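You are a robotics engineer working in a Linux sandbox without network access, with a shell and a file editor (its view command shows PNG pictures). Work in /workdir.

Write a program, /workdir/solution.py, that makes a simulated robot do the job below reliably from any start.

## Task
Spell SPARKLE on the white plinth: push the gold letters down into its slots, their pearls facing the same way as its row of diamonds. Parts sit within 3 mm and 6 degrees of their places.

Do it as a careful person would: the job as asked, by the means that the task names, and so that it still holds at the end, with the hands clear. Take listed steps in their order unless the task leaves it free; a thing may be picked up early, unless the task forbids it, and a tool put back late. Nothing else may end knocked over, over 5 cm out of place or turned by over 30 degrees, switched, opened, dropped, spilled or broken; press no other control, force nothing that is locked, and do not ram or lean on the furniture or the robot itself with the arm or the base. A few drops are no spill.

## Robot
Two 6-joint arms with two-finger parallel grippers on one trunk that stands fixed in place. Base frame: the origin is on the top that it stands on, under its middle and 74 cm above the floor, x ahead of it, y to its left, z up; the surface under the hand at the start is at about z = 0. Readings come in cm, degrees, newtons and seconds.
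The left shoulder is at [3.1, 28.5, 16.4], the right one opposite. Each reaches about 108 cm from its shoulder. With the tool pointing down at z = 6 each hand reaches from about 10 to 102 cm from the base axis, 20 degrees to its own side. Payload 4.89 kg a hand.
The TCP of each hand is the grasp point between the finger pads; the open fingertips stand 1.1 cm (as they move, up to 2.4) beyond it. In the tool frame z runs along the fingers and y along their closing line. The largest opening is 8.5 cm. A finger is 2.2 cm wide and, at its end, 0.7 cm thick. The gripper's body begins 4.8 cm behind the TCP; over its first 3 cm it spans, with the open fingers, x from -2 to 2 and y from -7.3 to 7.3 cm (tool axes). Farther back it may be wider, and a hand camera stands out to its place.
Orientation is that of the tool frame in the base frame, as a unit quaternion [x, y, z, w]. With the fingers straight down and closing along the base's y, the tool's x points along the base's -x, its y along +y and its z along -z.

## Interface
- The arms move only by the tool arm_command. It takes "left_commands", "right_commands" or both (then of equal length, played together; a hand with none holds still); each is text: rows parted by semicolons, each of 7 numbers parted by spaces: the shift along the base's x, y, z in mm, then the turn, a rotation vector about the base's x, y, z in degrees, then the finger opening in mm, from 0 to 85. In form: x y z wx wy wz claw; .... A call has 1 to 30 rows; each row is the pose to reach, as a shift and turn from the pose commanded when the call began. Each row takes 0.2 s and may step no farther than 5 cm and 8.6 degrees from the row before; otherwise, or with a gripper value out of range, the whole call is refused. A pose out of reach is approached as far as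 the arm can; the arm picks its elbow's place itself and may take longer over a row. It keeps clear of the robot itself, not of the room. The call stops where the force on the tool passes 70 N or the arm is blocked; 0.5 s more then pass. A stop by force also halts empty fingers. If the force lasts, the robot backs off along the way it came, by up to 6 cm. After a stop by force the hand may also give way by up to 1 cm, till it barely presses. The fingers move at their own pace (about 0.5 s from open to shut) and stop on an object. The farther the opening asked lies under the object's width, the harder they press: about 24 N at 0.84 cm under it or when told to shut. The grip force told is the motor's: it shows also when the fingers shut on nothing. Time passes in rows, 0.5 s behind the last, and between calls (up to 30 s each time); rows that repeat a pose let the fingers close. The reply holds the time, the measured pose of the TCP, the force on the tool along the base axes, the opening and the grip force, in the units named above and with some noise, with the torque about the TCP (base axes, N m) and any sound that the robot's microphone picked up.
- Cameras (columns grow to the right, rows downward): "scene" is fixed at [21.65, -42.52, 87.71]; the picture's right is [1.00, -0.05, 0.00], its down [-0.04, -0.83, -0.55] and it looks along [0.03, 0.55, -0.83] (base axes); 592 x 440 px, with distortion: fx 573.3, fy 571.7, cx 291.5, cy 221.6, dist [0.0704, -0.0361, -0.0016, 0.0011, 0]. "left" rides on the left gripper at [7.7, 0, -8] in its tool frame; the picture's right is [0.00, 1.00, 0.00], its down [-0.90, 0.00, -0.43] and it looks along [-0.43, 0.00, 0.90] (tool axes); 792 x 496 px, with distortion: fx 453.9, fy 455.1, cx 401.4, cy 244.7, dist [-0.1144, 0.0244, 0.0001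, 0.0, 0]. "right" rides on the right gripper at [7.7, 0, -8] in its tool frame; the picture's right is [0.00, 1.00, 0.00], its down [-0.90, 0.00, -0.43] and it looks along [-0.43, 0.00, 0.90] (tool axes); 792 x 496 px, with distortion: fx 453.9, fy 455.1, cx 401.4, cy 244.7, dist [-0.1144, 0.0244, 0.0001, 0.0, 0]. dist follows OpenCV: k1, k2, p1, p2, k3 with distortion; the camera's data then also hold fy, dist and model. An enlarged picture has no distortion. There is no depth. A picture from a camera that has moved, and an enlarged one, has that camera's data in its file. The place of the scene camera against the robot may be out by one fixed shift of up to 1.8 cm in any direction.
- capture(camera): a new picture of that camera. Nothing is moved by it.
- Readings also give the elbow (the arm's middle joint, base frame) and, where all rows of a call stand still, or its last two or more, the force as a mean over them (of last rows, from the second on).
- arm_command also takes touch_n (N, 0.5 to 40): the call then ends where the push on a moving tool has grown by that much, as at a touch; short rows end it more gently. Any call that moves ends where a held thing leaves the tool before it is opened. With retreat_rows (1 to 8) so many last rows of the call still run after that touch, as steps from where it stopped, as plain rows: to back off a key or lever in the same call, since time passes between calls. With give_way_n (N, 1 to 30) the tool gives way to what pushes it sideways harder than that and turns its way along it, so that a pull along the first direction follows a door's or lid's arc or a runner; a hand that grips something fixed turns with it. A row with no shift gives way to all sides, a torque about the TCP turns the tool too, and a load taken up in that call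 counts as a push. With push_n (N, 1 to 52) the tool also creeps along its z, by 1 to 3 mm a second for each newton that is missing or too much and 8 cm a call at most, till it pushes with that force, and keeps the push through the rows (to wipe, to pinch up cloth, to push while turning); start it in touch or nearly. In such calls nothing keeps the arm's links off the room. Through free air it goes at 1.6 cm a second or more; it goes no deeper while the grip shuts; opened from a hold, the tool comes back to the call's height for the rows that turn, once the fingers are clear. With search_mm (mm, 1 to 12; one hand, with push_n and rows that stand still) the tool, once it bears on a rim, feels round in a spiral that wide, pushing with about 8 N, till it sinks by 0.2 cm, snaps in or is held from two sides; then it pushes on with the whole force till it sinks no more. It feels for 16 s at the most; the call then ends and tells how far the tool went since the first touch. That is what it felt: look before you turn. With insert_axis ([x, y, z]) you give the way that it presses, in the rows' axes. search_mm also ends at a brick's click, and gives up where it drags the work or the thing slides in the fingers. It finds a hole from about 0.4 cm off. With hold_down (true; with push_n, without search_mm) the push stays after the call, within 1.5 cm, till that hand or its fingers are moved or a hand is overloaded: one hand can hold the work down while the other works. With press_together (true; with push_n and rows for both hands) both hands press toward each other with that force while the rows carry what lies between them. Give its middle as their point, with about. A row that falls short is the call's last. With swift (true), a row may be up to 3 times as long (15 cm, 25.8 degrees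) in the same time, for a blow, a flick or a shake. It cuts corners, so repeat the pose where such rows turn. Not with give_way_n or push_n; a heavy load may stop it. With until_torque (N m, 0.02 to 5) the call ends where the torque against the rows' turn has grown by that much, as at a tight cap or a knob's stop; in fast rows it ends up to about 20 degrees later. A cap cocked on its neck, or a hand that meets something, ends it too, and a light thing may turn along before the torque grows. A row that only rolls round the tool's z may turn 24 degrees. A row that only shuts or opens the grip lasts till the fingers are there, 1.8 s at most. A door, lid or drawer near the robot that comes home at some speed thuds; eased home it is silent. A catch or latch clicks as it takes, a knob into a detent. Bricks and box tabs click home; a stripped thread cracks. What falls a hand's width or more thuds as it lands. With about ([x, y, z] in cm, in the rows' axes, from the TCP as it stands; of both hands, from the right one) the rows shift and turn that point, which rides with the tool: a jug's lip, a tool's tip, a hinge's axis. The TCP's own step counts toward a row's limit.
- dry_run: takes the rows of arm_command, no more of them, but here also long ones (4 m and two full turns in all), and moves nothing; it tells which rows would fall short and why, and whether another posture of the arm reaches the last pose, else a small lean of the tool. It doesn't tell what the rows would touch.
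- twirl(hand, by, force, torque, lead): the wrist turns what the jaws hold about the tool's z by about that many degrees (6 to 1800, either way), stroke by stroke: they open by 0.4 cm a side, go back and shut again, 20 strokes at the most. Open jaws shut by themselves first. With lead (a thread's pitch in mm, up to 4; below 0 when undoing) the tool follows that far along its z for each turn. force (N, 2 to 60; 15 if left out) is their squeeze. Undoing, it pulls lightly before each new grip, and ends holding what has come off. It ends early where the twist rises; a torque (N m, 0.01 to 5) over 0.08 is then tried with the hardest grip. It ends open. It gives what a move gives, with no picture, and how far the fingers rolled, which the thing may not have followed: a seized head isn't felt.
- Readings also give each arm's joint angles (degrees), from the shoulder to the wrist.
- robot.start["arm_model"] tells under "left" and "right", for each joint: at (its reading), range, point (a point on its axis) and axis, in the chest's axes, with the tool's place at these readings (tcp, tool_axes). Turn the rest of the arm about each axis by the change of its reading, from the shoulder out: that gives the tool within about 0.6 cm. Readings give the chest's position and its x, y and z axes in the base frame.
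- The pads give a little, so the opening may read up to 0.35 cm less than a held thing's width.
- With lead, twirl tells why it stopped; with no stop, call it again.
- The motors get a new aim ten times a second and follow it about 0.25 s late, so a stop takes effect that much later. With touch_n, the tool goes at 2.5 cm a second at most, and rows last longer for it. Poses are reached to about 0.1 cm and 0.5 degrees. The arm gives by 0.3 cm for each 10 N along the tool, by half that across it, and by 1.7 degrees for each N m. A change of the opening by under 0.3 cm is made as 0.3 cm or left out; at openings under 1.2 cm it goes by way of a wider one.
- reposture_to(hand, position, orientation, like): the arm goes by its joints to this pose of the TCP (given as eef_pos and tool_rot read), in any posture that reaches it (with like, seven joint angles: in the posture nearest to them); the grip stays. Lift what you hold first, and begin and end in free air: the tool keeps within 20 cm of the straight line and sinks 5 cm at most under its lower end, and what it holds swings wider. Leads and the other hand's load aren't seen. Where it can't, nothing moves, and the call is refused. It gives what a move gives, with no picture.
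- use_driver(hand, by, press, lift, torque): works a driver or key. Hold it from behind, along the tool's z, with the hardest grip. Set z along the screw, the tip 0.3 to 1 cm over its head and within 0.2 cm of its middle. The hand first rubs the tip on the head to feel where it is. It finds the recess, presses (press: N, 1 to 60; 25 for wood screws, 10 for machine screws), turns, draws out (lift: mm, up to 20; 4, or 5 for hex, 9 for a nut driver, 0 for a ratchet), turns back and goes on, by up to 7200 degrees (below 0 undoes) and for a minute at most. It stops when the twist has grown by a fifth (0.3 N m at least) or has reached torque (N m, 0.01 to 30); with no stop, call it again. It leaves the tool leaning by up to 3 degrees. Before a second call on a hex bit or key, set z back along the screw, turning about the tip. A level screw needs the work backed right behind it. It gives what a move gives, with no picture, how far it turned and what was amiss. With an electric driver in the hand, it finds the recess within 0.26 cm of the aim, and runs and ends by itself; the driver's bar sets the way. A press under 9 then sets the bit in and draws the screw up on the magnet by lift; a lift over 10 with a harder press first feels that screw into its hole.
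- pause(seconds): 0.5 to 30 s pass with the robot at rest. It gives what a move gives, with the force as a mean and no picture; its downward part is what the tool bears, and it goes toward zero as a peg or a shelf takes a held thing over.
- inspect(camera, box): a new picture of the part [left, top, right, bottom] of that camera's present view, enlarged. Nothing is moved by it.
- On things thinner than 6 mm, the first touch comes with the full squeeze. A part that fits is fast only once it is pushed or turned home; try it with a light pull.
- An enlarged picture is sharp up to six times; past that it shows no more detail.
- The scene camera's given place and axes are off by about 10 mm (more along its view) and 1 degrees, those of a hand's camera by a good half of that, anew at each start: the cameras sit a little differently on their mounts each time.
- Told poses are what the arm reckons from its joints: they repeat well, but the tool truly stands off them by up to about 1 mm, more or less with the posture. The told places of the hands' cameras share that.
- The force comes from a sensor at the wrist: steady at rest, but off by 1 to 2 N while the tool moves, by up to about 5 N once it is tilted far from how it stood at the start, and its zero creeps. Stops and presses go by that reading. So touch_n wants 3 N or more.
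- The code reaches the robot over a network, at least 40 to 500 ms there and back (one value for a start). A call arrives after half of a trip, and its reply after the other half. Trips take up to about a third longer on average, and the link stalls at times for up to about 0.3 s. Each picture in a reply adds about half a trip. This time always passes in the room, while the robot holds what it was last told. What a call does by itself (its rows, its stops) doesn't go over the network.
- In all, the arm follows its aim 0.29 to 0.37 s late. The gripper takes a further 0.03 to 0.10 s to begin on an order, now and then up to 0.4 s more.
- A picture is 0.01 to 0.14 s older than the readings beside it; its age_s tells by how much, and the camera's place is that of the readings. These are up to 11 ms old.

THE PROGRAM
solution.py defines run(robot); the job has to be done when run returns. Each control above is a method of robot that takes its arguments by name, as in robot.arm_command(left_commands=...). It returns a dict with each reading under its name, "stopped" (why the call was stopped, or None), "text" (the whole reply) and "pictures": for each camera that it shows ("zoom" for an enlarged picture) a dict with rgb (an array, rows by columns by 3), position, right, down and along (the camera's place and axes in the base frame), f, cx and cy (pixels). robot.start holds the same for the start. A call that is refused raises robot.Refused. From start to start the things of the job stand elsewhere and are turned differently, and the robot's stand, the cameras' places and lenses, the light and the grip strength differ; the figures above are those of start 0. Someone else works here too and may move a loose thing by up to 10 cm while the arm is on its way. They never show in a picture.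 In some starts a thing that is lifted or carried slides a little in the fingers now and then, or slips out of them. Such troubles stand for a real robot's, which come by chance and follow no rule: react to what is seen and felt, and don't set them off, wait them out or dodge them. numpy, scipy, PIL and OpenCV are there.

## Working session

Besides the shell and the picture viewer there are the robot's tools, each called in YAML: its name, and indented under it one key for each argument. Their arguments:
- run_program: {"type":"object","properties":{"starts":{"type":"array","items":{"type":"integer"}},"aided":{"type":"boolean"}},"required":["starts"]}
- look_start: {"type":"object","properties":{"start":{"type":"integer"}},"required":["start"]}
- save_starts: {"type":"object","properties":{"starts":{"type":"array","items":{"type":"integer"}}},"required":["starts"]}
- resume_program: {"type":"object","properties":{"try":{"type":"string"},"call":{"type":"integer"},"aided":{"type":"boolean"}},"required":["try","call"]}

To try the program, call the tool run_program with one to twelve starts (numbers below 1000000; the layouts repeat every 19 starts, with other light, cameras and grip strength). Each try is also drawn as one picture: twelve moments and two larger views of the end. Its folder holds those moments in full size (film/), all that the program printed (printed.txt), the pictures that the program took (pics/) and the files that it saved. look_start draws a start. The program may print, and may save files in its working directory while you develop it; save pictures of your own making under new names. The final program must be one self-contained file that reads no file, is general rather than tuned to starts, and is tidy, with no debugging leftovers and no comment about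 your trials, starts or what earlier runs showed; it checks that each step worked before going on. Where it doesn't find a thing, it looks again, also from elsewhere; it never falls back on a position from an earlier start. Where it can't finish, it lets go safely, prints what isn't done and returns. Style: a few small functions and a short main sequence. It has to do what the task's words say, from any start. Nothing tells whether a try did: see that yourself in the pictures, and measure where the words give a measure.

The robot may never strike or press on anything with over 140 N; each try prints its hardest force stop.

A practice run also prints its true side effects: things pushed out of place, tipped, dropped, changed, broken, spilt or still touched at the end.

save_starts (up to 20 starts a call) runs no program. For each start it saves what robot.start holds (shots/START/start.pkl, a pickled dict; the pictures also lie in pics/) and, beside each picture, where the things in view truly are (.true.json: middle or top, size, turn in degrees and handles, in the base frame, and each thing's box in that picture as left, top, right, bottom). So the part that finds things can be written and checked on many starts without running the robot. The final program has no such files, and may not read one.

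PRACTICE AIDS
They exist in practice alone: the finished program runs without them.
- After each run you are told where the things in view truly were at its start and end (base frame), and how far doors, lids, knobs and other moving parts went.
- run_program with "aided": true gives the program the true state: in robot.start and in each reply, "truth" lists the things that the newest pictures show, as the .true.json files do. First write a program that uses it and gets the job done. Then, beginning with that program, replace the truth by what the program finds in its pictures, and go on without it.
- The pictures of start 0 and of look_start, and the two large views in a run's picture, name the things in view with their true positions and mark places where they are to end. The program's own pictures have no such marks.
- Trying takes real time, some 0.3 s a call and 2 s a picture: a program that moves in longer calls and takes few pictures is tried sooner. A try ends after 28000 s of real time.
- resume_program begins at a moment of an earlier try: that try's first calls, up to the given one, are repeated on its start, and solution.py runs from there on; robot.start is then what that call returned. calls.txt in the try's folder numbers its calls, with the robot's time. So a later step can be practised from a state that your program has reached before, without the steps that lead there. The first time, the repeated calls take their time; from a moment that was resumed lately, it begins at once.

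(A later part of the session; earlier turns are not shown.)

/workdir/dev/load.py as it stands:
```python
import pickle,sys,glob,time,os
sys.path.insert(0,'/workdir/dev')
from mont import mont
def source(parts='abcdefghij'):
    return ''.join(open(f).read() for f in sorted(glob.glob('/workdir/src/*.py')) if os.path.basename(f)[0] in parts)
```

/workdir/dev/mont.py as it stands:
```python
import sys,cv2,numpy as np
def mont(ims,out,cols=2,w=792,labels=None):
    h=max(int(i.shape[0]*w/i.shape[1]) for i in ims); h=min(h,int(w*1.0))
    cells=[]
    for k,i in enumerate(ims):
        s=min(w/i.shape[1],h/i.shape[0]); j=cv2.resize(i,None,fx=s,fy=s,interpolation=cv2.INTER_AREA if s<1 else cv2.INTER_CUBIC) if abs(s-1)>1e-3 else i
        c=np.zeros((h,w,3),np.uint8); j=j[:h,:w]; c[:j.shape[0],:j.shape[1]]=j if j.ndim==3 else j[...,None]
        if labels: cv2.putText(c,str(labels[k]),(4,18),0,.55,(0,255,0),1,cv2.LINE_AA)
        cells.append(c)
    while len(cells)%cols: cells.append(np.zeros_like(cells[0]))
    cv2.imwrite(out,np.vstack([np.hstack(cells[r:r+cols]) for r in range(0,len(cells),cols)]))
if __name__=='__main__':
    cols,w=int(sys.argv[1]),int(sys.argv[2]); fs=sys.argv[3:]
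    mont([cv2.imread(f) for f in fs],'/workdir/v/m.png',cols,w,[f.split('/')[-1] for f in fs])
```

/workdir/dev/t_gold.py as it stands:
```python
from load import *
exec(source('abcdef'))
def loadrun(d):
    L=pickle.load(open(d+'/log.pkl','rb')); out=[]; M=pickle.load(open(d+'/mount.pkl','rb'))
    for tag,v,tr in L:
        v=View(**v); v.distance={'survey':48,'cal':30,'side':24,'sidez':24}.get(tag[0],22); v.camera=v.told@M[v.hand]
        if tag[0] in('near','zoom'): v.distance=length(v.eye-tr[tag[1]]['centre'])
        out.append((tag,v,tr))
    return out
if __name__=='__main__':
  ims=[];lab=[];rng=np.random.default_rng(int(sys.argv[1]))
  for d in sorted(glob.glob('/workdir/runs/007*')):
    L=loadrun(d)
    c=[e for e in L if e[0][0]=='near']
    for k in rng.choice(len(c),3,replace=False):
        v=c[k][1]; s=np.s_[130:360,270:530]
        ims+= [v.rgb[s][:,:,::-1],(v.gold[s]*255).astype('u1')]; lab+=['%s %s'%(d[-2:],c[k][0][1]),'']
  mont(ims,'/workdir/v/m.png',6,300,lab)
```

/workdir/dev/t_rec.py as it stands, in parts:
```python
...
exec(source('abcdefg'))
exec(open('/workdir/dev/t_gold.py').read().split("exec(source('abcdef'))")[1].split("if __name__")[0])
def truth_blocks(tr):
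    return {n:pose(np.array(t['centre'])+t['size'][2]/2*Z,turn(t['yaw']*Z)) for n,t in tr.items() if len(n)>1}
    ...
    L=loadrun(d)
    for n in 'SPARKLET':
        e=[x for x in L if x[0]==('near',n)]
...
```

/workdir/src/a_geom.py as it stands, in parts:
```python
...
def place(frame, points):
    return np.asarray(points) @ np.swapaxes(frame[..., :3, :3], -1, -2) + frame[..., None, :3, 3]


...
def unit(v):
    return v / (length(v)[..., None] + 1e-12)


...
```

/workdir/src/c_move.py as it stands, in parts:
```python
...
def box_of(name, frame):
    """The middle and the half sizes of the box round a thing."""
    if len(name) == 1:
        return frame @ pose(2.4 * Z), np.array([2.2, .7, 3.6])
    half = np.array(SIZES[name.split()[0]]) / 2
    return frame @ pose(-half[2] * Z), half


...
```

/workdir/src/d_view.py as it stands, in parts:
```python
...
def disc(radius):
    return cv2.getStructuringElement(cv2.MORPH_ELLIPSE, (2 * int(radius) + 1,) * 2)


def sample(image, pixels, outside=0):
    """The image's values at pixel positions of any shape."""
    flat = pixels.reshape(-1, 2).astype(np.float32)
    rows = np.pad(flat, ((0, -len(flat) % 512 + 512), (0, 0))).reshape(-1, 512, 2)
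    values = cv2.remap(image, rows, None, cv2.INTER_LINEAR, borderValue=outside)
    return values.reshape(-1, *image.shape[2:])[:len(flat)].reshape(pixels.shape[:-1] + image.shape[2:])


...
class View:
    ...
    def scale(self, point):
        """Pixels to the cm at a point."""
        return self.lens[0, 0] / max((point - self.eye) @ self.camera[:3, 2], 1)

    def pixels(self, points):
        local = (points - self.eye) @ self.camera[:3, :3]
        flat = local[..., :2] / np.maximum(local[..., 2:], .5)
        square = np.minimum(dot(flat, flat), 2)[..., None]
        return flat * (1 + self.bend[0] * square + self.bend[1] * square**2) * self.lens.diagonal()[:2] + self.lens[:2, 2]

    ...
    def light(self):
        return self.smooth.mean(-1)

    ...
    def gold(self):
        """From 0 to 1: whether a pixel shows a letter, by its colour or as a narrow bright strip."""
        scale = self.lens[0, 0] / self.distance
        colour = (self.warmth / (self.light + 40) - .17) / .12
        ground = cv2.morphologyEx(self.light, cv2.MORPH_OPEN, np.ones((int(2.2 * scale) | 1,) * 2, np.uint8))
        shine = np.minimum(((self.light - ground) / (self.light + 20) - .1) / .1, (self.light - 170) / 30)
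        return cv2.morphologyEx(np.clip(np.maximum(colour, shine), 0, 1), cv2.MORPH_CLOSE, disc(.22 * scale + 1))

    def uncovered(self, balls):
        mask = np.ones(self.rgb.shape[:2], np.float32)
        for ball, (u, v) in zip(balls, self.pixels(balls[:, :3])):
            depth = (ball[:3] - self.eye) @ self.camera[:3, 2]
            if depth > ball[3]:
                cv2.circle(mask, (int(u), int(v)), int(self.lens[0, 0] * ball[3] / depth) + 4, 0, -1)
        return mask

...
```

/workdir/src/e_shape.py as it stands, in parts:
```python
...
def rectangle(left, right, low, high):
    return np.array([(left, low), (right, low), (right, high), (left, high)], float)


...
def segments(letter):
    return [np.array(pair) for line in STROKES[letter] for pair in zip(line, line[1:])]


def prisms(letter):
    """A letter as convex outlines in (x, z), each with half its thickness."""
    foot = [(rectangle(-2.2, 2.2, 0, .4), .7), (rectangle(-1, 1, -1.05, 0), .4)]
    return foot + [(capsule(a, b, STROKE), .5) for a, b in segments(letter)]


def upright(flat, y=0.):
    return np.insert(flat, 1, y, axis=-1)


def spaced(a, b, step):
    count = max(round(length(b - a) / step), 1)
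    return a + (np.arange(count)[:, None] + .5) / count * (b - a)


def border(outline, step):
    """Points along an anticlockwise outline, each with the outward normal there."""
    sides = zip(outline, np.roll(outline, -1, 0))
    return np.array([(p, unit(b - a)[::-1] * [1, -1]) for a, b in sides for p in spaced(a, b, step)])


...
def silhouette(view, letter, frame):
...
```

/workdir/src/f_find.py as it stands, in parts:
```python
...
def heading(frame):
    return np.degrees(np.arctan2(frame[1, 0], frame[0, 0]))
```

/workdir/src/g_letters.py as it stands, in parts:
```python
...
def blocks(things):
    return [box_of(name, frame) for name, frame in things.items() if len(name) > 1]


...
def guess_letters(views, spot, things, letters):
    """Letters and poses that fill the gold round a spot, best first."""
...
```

View /workdir/v/m.png

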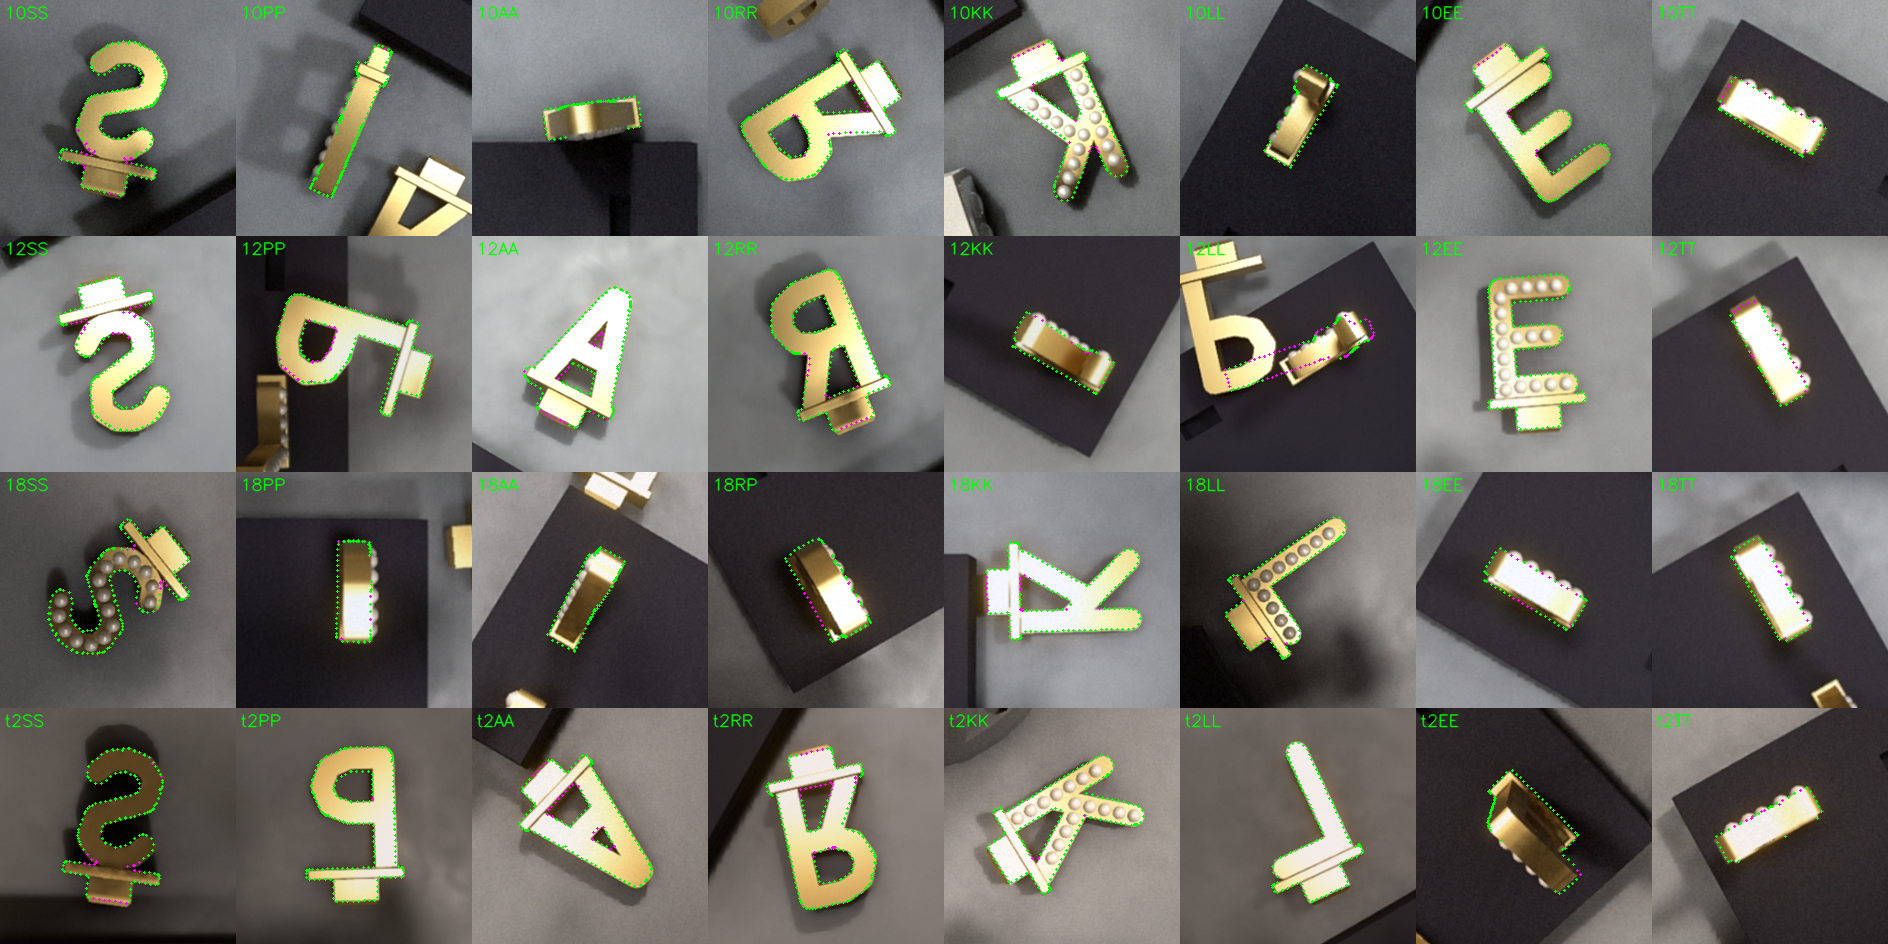

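```bash
cd /workdir/dev && cat > t_shape.py <<'E'
exec(open('/workdir/dev/t_rec.py').read().split("if __name__")[0].replace('.split("','.split("',1)) if 0 else None
from load import *
src=open('/workdir/dev/t_rec.py').read(); exec(src[:src.rindex("if __name__")])
P='/workdir/v/poses.pkl'
if not os.path.exists(P):
    out=[]
    for d in sorted(glob.glob('/workdir/runs/007*')):
        L=loadrun(d)
        for n in 'SPARKLET':
            e=[x for x in L if x[0][0] in('near','zoom') and x[0][1]==n]
            vs=[x[1] for x in e]; tr=e[-1][2]; th=truth_blocks(tr); c=np.array(tr[n]['centre'])
            R=[fit(vs,n,f,(.5,.3,.2,.1),FREE,blocks(th)) for s,l,f in guess_letters(vs,c,th,n)[:4]]
            R=[r for r in R if abs((heading(r[0])-tr[n]['yaw']+180)%360-180)<10 and r[1]>.6]
            if R: out.append((d,n,max(R,key=lambda r:r[1])[0]))
    pickle.dump(out,open(P,'wb'))
poses=pickle.load(open(P,'rb')); runs={d:loadrun(d) for d in {p[0] for p in poses}}
best={}
for d,n,f in poses:
    e=[x for x in runs[d] if x[0][0] in('near','zoom') and x[0][1]==n]; vs=[x[1] for x in e]; th=truth_blocks(e[-1][2])
    f,sh=fit(vs,n,f,(.2,.1,.1),FREE,blocks(th)); print(d[-2:],n,round(sh,2),(box_of(n,f)[0][:3,3]-e[-1][2][n]['centre']).round(2),'local',(f[:3,:3].T@(box_of(n,f)[0][:3,3]-e[-1][2][n]['centre'])).round(2))
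    for v in vs:
        c=unit(v.eye-f[:3,3])@f[:3,1]; best.setdefault(n,[]).append((abs(c)*v.scale(f[:3,3])**.3,np.sign(c),v,f))
rows=[[],[]]
for n in sys.argv[1]:
    for k in range(2):
        _,s,v,f=sorted(best[n],key=lambda b:-b[0])[k]; S=64
        a,b=np.meshgrid(np.arange(-2.8,2.8,1/S),np.arange(6.4,-1.7,-1/S))
        uv=v.pixels(place(f,np.stack([a,0*a+s*.5,b],-1).reshape(-1,3))).reshape(a.shape+(2,)).astype('f4')
        im=cv2.remap(v.rgb,uv[...,0],uv[...,1],2)[:,:,::-1].copy()
        for o,_ in prisms(n):
            for p,_ in border(o,.12):
                if min(cv2.pointPolygonTest(q.astype('f4'),tuple(map(float,p)),True)*-1 for q,_ in prisms(n))>-.02: im[int((6.4-p[1])*S+.5),int((p[0]+2.8)*S+.5)]=(255,0,0)
        rows[k].append(im)
cv2.imwrite('/workdir/v/m.png',np.vstack([np.hstack(r) for r in rows]))
E
sed -i 1d t_shape.py; python3 t_shape.py SPAR
```

```text
10 S 0.9 [ 0.01 -0.    0.01] local [ 0.    0.01 -0.  ]
10 P 0.93 [-0.01 -0.01 -0.04] local [ 0.04 -0.01 -0.  ]
10 A 0.87 [0.04 0.   0.09] local [ 0.04 -0.    0.09]
10 R 0.86 [0.1  0.03 0.02] local [0.03 0.02 0.1 ]
10 K 0.81 [-0.1  -0.04 -0.04] local [0.1  0.04 0.05]
10 L 0.87 [ 0.06 -0.06  0.12] local [0.06 0.06 0.12]
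10 E 0.9 [-0.1  -0.07 -0.03] local [-0.1  -0.03 -0.07]
10 T 0.93 [-0.08 -0.01  0.08] local [ 0.01 -0.08  0.08]
12 S 0.84 [-0.05  0.   -0.01] local [-0.01 -0.01 -0.05]
12 P 0.85 [ 0.05  0.05 -0.12] local [ 0.07 -0.12  0.04]
12 A 0.71 [-0.04  0.04  0.2 ] local [0.01 0.2  0.04]
12 R 0.88 [-0.03 -0.11 -0.07] local [-0.01 -0.06  0.11]
12 K 0.91 [ 0.08 -0.04  0.05] local [0.04 0.08 0.05]
12 E 0.95 [-0.01 -0.04  0.01] local [-0.04 -0.01  0.01]
12 T 0.89 [0.06 0.08 0.07] local [-0.08  0.07  0.07]
18 S 0.87 [-0.01 -0.02  0.11] local [ 0.01 -0.11 -0.02]
18 P 0.93 [-0.03 -0.   -0.03] local [ 0.   -0.03 -0.03]
18 A 0.92 [ 0.03 -0.03  0.23] local [0.03 0.02 0.23]
18 R 0.8 [-0.05 -0.05  0.15] local [ 0.05 -0.05  0.15]
18 K 0.9 [-0.14 -0.01 -0.01] local [ 0.14 -0.01 -0.01]
18 L 0.91 [-0.02 -0.07  0.06] local [-0.07 -0.06  0.02]
18 E 0.88 [-0.04 -0.08  0.03] local [ 0.08 -0.04  0.03]
18 T 0.86 [-0.05 -0.05  0.06] local [ 0.05 -0.05  0.06]
t2 S 0.85 [-0.12 -0.14 -0.02] local [-0.1  -0.02  0.15]
t2 P 0.93 [-0.17 -0.08  0.02] local [-0.02  0.02  0.19]
t2 A 0.84 [ 0.    0.06 -0.01] local [ 0.06 -0.01 -0.02]
t2 R 0.85 [-0.01 -0.11 -0.02] local [-0.08 -0.02  0.08]
t2 K 0.92 [-0.03  0.17  0.14] local [ 0.06 -0.15  0.15]
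t2 L 0.9 [-0.14  0.02 -0.02] local [-0.01 -0.02  0.14]
t2 E 0.91 [-0.09  0.07  0.18] local [-0.07 -0.09  0.18]
t2 T 0.89 [0.03 0.11 0.19] local [-0.11  0.03  0.19]
```

View /workdir/v/m.png

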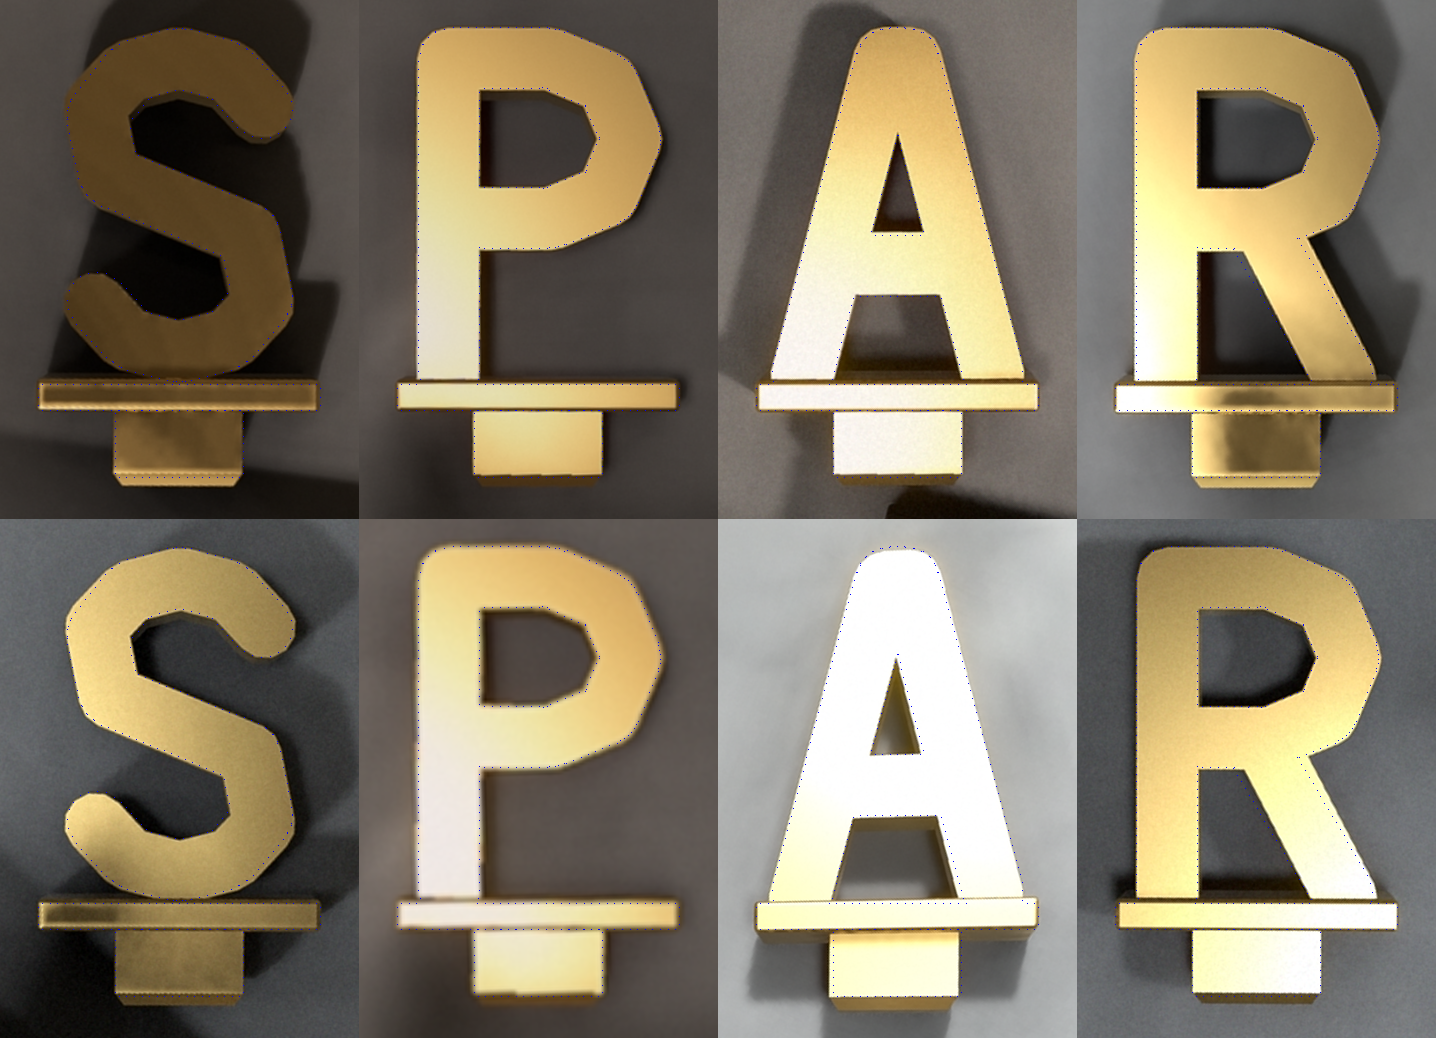

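```bash
cd /workdir/dev && python3 t_shape.py KLET >/dev/null
```

```text
(no output)
```

View /workdir/v/m.png

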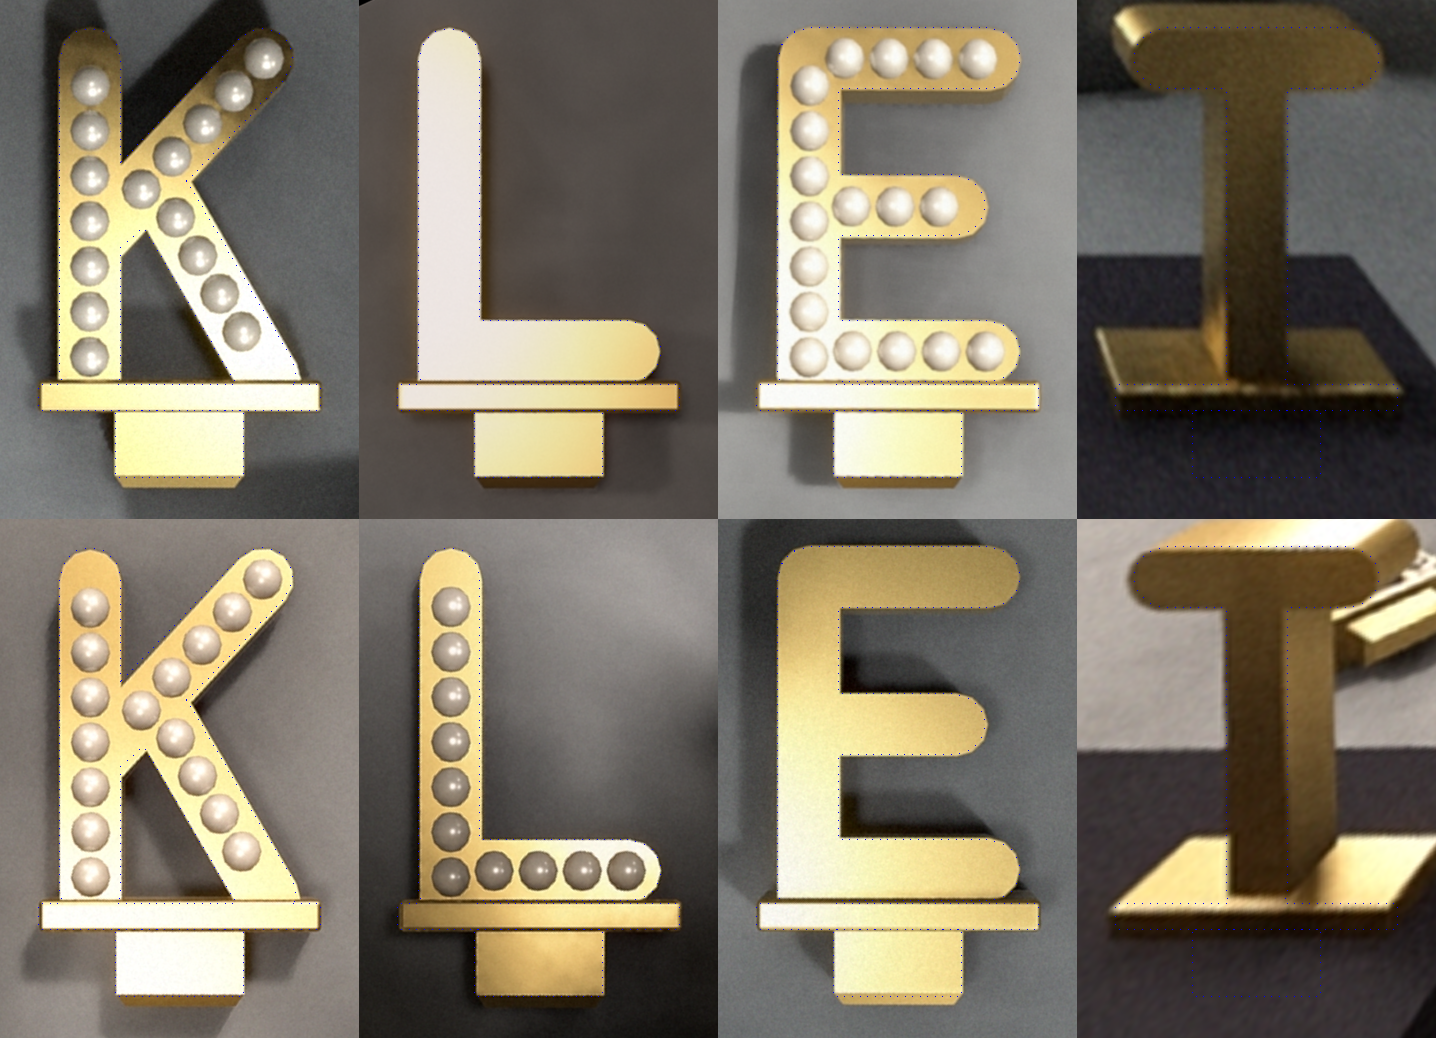

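```bash
cd /workdir && python3 - <<'E'
s=open('src/e_shape.py').read()
s=s.replace("foot = [(rectangle(-2.2, 2.2, 0, .4), .7), (rectangle(-1, 1, -1.05, 0), .4)]","foot = [(rectangle(-2.2, 2.2, 0, .45), .7), (rectangle(-1, 1, -1.05, 0), .4), (rectangle(-.9, .9, -1.2, -1), .3)]")
open('src/e_shape.py','w').write(s)
E
cd dev && cat > t_col.py <<'E'
from load import *
src=open('/workdir/dev/t_rec.py').read(); exec(src[:src.rindex("if __name__")])
poses=pickle.load(open('/workdir/v/poses.pkl','rb')); runs={d:loadrun(d) for d in {p[0] for p in poses}}
for d in runs:
  A={'pearl':[],'gold':[],'bg':[]}
  for dd,n,f in poses:
    if dd!=d: continue
    for tag,v,tr in runs[d]:
        if tag!=('near',n): continue
        c=unit(v.eye-f[:3,3])@f[:3,1]; t=v.warmth/(v.light+40)
        core=np.vstack([upright(spaced(a,b,.1)) for a,b in segments(n)]); core=core[core[:,2]>.8]
        if abs(c)>.4:
            p=place(f,core+(Y*.5 if c>0 else -Y*.65)); A['gold' if c>0 else 'pearl'].append(np.c_[sample(t,v.pixels(p)),sample(v.light,v.pixels(p))])
        m=silhouette(v,n,f); ring=(cv2.dilate(m,disc(12))>0)&(cv2.dilate(m,disc(3))==0); A['bg'].append(np.c_[t[ring],v.light[ring]])
  for k in A:
    a=np.vstack(A[k]); print(d[-2:],k,'dark',np.percentile(a[a[:,1]<170,0],[1,5,25,50,75,90,97]).round(2),'bright',np.percentile(a[a[:,1]>170,0],[1,5,25,50,75,90]).round(2) if (a[:,1]>170).any() else '', (a[:,1]>170).mean().round(2))
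E
python3 t_col.py
```

```text
12 pearl dark [0.07 0.07 0.08 0.1  0.14 0.2  0.3 ] bright [0.02 0.03 0.05 0.06 0.08 0.11] 0.57
12 gold dark [0.32 0.38 0.42 0.44 0.46 0.47 0.48] bright [-0.   -0.    0.    0.12  0.37  0.41] 0.46
12 bg dark [-0.05 -0.04 -0.01  0.    0.01  0.05  0.18] bright [-0.    0.    0.01  0.02  0.03  0.05] 0.06
t2 pearl dark [0.06 0.07 0.1  0.13 0.19 0.24 0.34] bright [-0.03 -0.02  0.01  0.04  0.08  0.13] 0.72
t2 gold dark [0.35 0.37 0.4  0.42 0.43 0.45 0.46] bright [-0.07 -0.06 -0.05  0.01  0.22  0.35] 0.32
t2 bg dark [-0.05 -0.03 -0.    0.01  0.03  0.06  0.12] bright [-0.01 -0.    0.    0.01  0.02  0.05] 0.02
18 pearl dark [0.06 0.07 0.09 0.1  0.15 0.21 0.27] bright [0.02 0.03 0.05 0.06 0.07 0.09] 0.27
18 gold dark [0.28 0.29 0.33 0.35 0.43 0.45 0.46] bright [-0.   -0.   -0.    0.06  0.2   0.28] 0.21
18 bg dark [-0.06 -0.05 -0.02 -0.    0.02  0.06  0.16] bright [0.03 0.05 0.06 0.06 0.06 0.06] 0.01
10 pearl dark [0.07 0.08 0.09 0.11 0.16 0.23 0.27] bright [0.01 0.03 0.07 0.09 0.12 0.16] 0.36
10 gold dark [0.31 0.34 0.41 0.43 0.44 0.45 0.46] bright [0.03 0.04 0.23 0.35 0.41 0.42] 0.18
10 bg dark [-0.07 -0.05 -0.01 -0.    0.01  0.05  0.17] bright [-0.01 -0.   -0.    0.    0.01  0.08] 0.01
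```

```bash
cd /workdir && python3 - <<'E'
s=open('src/d_view.py').read()
old=s[s.index('        """From 0 to 1: whether a pixel'):s.index('    def uncovered')]
new='''        """From 0 to 1: whether a pixel shows gold, a narrow glaring strip or a pearl amid these."""
        scale, tint = self.lens[0, 0] / self.distance, self.warmth / (self.light + 40)
        ground = cv2.morphologyEx(self.light, cv2.MORPH_OPEN, np.ones((int(2.2 * scale) | 1,) * 2, np.uint8))
        glare = np.minimum(((self.light - ground) / (self.light + 20) - .1) / .1, (self.light - 170) / 30)
        metal = np.clip(np.maximum((tint - .17) / .12, glare), 0, 1)
        pearl = cv2.morphologyEx(metal, cv2.MORPH_CLOSE, disc(.4 * scale + 1)) * np.clip((tint - .035) / .03, 0, 1)
        return cv2.morphologyEx(np.maximum(metal, pearl), cv2.MORPH_CLOSE, disc(.12 * scale + 1))

'''
open('src/d_view.py','w').write(s.replace(old,new))
E
cd dev && python3 t_gold.py 1 && cp ../v/m.png ../v/m1.png && cat > t_side.py <<'E'
from load import *
src=open('/workdir/dev/t_rec.py').read(); exec(src[:src.rindex("if __name__")])
ims=[]
for d in sorted(glob.glob('/workdir/runs/'+sys.argv[1]+'*')):
    for tag,v,tr in loadrun(d):
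        if tag[0] not in('side','sidez'): continue
        P=truth_blocks(tr)['plinth']
        if tag[0]=='side': P2,sh=fit([v],'plinth',P,(.5,.3,.1),ON_TABLE)
        S=40 if tag[0]=='side' else 40
        a,b=np.meshgrid(np.arange(-19,19,1/S),np.arange(.3,-3.1,-1/S)) if tag[0]=='side' else np.meshgrid(np.arange(-4.5,4.5,1/S),np.arange(.3,-3.1,-1/S))
        uv=v.pixels(place(P2,np.stack([a,0*a+tag[1]*3.5,b],-1).reshape(-1,3))).reshape(a.shape+(2,)).astype('f4')
        im=cv2.remap(v.rgb,uv[...,0],uv[...,1],2)[:,:,::-1].copy()
        if tag[0]=='side': ims.append(cv2.putText(im,d[-2:]+str(tag[1]),(0,20),0,.7,(0,255,0)))
        else: ims[-1]=np.hstack([ims[-1],im])
cv2.imwrite('/workdir/v/m.png',np.vstack(ims))
E
python3 t_side.py 007
```

```text
(no output)
```

View /workdir/v/m.png

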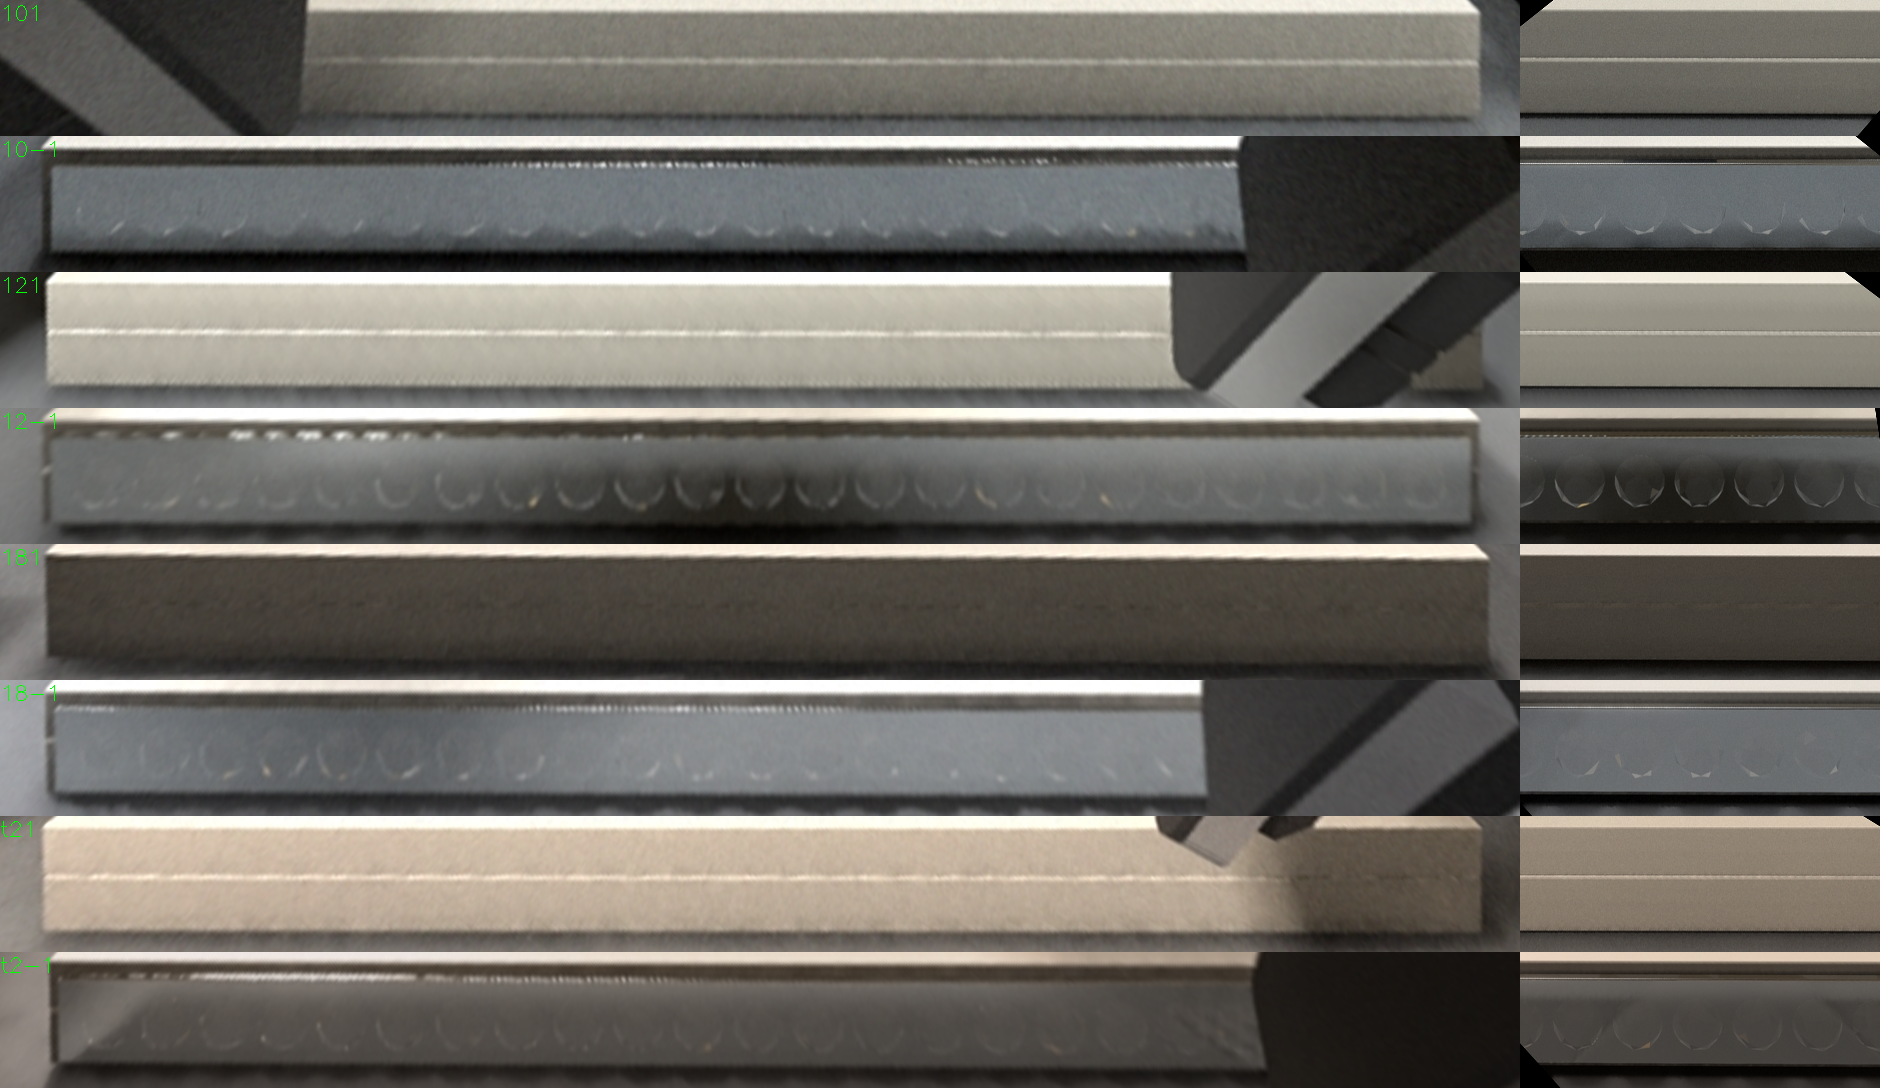

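```bash
cd /workdir && tail -45 runs/007_start18/calls.txt | cut -c1-420; ls runs/005_start0 runs/006_start0 runs/005_start0/pics; cat runs/006_start0/printed.txt | cut -c1-330 | tail -40
```

```text
58 127.5 s arm_command
59 130.2 s arm_command
60 135.4 s arm_command
61 137.7 s arm_command
62 137.7 s capture
63 143.1 s arm_command
64 147.0 s arm_command
65 147.0 s capture
66 152.5 s arm_command
67 153.9 s arm_command
68 158.0 s arm_command
69 158.1 s capture
70 161.0 s arm_command
71 161.1 s capture
72 165.8 s arm_command
73 165.9 s capture
74 168.9 s arm_command
75 168.9 s capture
76 169.0 s inspect
77 171.8 s arm_command
78 171.8 s capture
79 176.0 s arm_command
80 176.0 s capture
81 181.2 s arm_command
82 182.4 s arm_command
83 182.5 s capture
84 182.6 s inspect
85 186.3 s arm_command
86 186.4 s capture
87 191.8 s arm_command
88 191.8 s capture
89 197.0 s arm_command
90 197.8 s arm_command
91 197.9 s capture
92 200.6 s arm_command
93 200.7 s capture
94 204.7 s arm_command
95 204.7 s capture
96 208.9 s arm_command
97 208.9 s capture
98 212.5 s arm_command
99 212.5 s capture
100 217.7 s arm_command
101 218.9 s arm_command
102 219.0 s capture
runs/005_start0:
calls.txt
film
film.png
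g0.png
g1.png
g2.png
g2o.png
g3.png
g3o.png
h0.png
h1.png
i0.png
i1.png
i1z.png
i2z.png
i3z.png
i4z.png
i5z.png
log.pkl
pics
printed.txt
solution.py

runs/005_start0/pics:
000_left.json
000_left.png
000_right.json
000_right.png
000_scene.json
000_scene.png
004_left.json
004_left.png
006_left.json
006_left.png
010_left.json
010_left.png
011_right.json
011_right.png
015_left.json
015_left.png
016_right.json
016_right.png
036_right.json
036_right.png
037_left.json
037_left.png
043_right.json
043_right.png
044_left.json
044_left.png
045_zoom.json
045_zoom.png
047_zoom.json
047_zoom.png
050_zoom.json
050_zoom.png
053_zoom.json
053_zoom.png
056_zoom.json
056_zoom.png

runs/006_start0:
calls.txt
film
film.png
pics
printed.txt
solution.py
post right f 0.89 mine: ik until 1.00 gap there -5.7 min before -5.7 [ 3.2  1.7 10. ] [ 64.   5. 123. 111.  70.  34.] | the arm would meet the robot's body; short by
post right f 0.75 mine: ik until 1.00 gap there -4.3 min before -4.3 [ 7.2 -2.2 14.4] [ 69.  -4. 123. 110.  91.  -9.] | the arm would meet the robot's body; short by
post right f 0.81 mine: ik until 1.00 gap there -3.1 min before -3.1 [ 5.5 -0.9  9.4] [ 70.  -6. 141. 148.  88.  43.] | the arm would meet the robot's body; short by
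post right f 0.62 mine: ik until 1.00 gap there -4.0 min before -4.0 [10.6  3.  10.3] [ 73.   4. 126. 134. 101.  74.] | the arm would meet the robot's body; short by
post right f 0.71 mine: ik until 1.00 gap there -5.3 min before -5.3 [8.2 2.9 7.6] [ 66.   3. 135. 146.  83. 116.] | the arm would meet the robot's body; short by
post right f 0.80 mine: ik until 1.00 gap there -2.8 min before -2.8 [ 5.6  2.8 11.3] [ 64.   9. 114. 102.  75. 107.] | the arm would meet the robot's body; short by
post right f 0.78 mine: ik until 1.00 gap there -4.1 min before -4.1 [6.3 2.  6.9] [ 63.   2. 139. 148.  75.  90.] | the arm would meet the robot's body; short by
post right f 0.67 mine: ik until 1.00 gap there -4.2 min before -4.2 [ 9.4 -2.5  9.5] [ 66.  -3. 132. 128.  92.  70.] | the arm would meet the robot's body; short by
post right f 0.85 mine: ik until 1.00 gap there -5.1 min before -5.1 [ 4.2  0.9 13.1] [ 74.  -4. 128. 128.  90.  15.] | the arm would meet the robot's body; short by
post right f 0.74 mine: ik until 1.00 gap there -5.0 min before -5.0 [7.3 2.1 9. ] [ 64.  -0. 134. 138.  78. 102.] | the arm would meet the robot's body; short by
post right f 0.93 mine: ik until 1.00 gap there -3.3 min before -3.3 [2.  2.5 9.8] [ 69.  16. 108.  93.  75.  56.] | the arm would meet the robot's body; short by
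post right f 0.73 mine: ik until 1.00 gap there -6.1 min before -6.1 [ 7.7  1.3 11.5] [ 76.  -2. 133. 142. 100. 129.] | the arm would meet the robot's body; short by
hands right f 1.00 mine: ik until 1.00 gap there -4.9 min before -4.9 [42.1 14.  19.4] [ 33.  21.  96. 119.  54. 116.] | every row is in reach
hands right f 1.00 mine: ik until 1.00 gap there -2.5 min before -2.5 [38.4 14.  19.7] [ 35.  17. 123. 185.  54. 138.] | every row is in reach
hands right f 1.00 mine: ik until 1.00 gap there -3.7 min before -4.0 [45.7 14.  27.5] [ 34.  15.  94. 127.  62.  50.] | every row is in reach
hands right f 1.00 mine: ik until 1.00 gap there -2.2 min before -2.7 [45.5 14.  18.2] [ 26.  24. 112. 164.  38. -43.] | every row is in reach
hands right f 1.00 mine: ik until 1.00 gap there -6.0 min before -6.0 [42.8 14.  20.6] [ 38.  16. 105. 144.  71. 140.] | every row is in reach
hands right f 1.00 mine: ik until 1.00 gap there -3.5 min before -3.6 [43.9 14.  24.5] [ 36.  13. 106. 148.  67. 139.] | every row is in reach
hands right f 1.00 mine: ik until 1.00 gap there -4.3 min before -4.3 [43.5 14.  19.6] [ 35.  20. 119. 186.  64.  64.] | every row is in reach
hands right f 1.00 mine: ik until 1.00 gap there -2.7 min before -3.0 [39.7 14.  22.1] [ 41.  12. 118. 172.  74. 148.] | every row is in reach
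hands right f 1.00 mine: ik until 1.00 gap there -4.4 min before -4.4 [38.2 14.  26.3] [ 32.  11. 105. 129.  45.  81.] | every row is in reach
hands right f 1.00 mine: ik until 1.00 gap there -5.2 min before -5.2 [44.  14.  21.4] [ 41.  15. 106. 152.  80. -68.] | every row is in reach
hands right f 1.00 mine: ik until 1.00 gap there -4.0 min before -4.0 [45.  14.  22.2] [ 36.  16. 101. 140.  69.  79.] | every row is in reach
hands right f 1.00 mine: ik until 1.00 gap there -5.9 min before -6.2 [38.9 14.  19.1] [ 35.  18.  99. 120.  57.   7.] | every row is in reach
hands right f 1.00 mine: ik until 1.00 gap there -4.5 min before -4.5 [42.9 14.  18.3] [ 37.  19. 117. 178.  67.  14.] | every row is in reach
hands right f 1.00 mine: ik until 1.00 gap there -4.1 min before -4.1 [43.4 14.  24.9] [ 27.  17. 110. 150.  35. -61.] | every row is in reach
hands right f 1.00 mine: ik until 1.00 gap there -4.2 min before -4.2 [45.7 14.  24.5] [ 39.  14. 106. 155.  78. 147.] | every row is in reach
hands right f 1.00 mine: ik until 1.00 gap there -2.8 min before -2.9 [38.5 14.  19.7] [ 32.  22. 124. 197.  45.  -8.] | every row is in reach
hands right f 1.00 mine: ik until 1.00 gap there -5.0 min before -5.0 [42.  14.  22.2] [ 35.  14. 105. 140.  60.  27.] | every row is in reach
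hands right f 1.00 mine: ik until 1.00 gap there -3.1 min before -3.1 [44.7 14.  18.6] [ 27.  23. 103. 134.  39.  41.] | every row is in reach
hands right f 1.00 mine: ik until 1.00 gap there -3.9 min before -4.1 [40. 14. 22.] [ 35.  13. 110. 147.  56.  13.] | every row is in reach
hands right f 1.00 mine: ik until 1.00 gap there -3.2 min before -3.2 [38.5 14.  18.5] [ 29.  23. 122. 184.  35.  29.] | every row is in reach
hands right f 1.00 mine: ik until 1.00 gap there -3.6 min before -3.9 [38.  14.  21.7] [ 43.  11. 114. 159.  76. -69.] | every row is in reach
hands right f 1.00 mine: ik until 1.00 gap there -7.6 min before -7.6 [38.5 14.  18.8] [ 39.  16. 104. 133.  65. 150.] | every row is in reach
hands right f 1.00 mine: ik until 1.00 gap there -4.7 min before -4.7 [40.1 14.  20.8] [ 36.  14. 108. 142.  60. -32.] | every row is in reach
hands right f 1.00 mine: ik until 1.00 gap there -3.7 min before -4.0 [44.5 14.  26.3] [ 26.  17. 108. 150.  35. 129.] | every row is in reach
False [ 50.04 -57.73  22.05] stopped in row 3 (right hand): the force on the tool changed by as much as was asked; the commanded pose now lies on the row's line, as far along as the tool got [-0.4, 1.7, -1.1] [-10.8   6.5 128.  152.2 148.2 -20.6]
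wall y -60.04371045351788
False [ 67.4  -20.01  21.95] stopped in row 13 (right hand): the force on the tool changed by as much as was asked; the commanded pose now lies on the row's line, as far along as the tool got
wall x 69.91489058614104
```

```bash
cd /workdir/runs/005_start0 && python3 ../../dev/mont.py 2 792 h0.png h1.png i0.png i1.png i1z.png g3o.png
```

```text
(no output)
```

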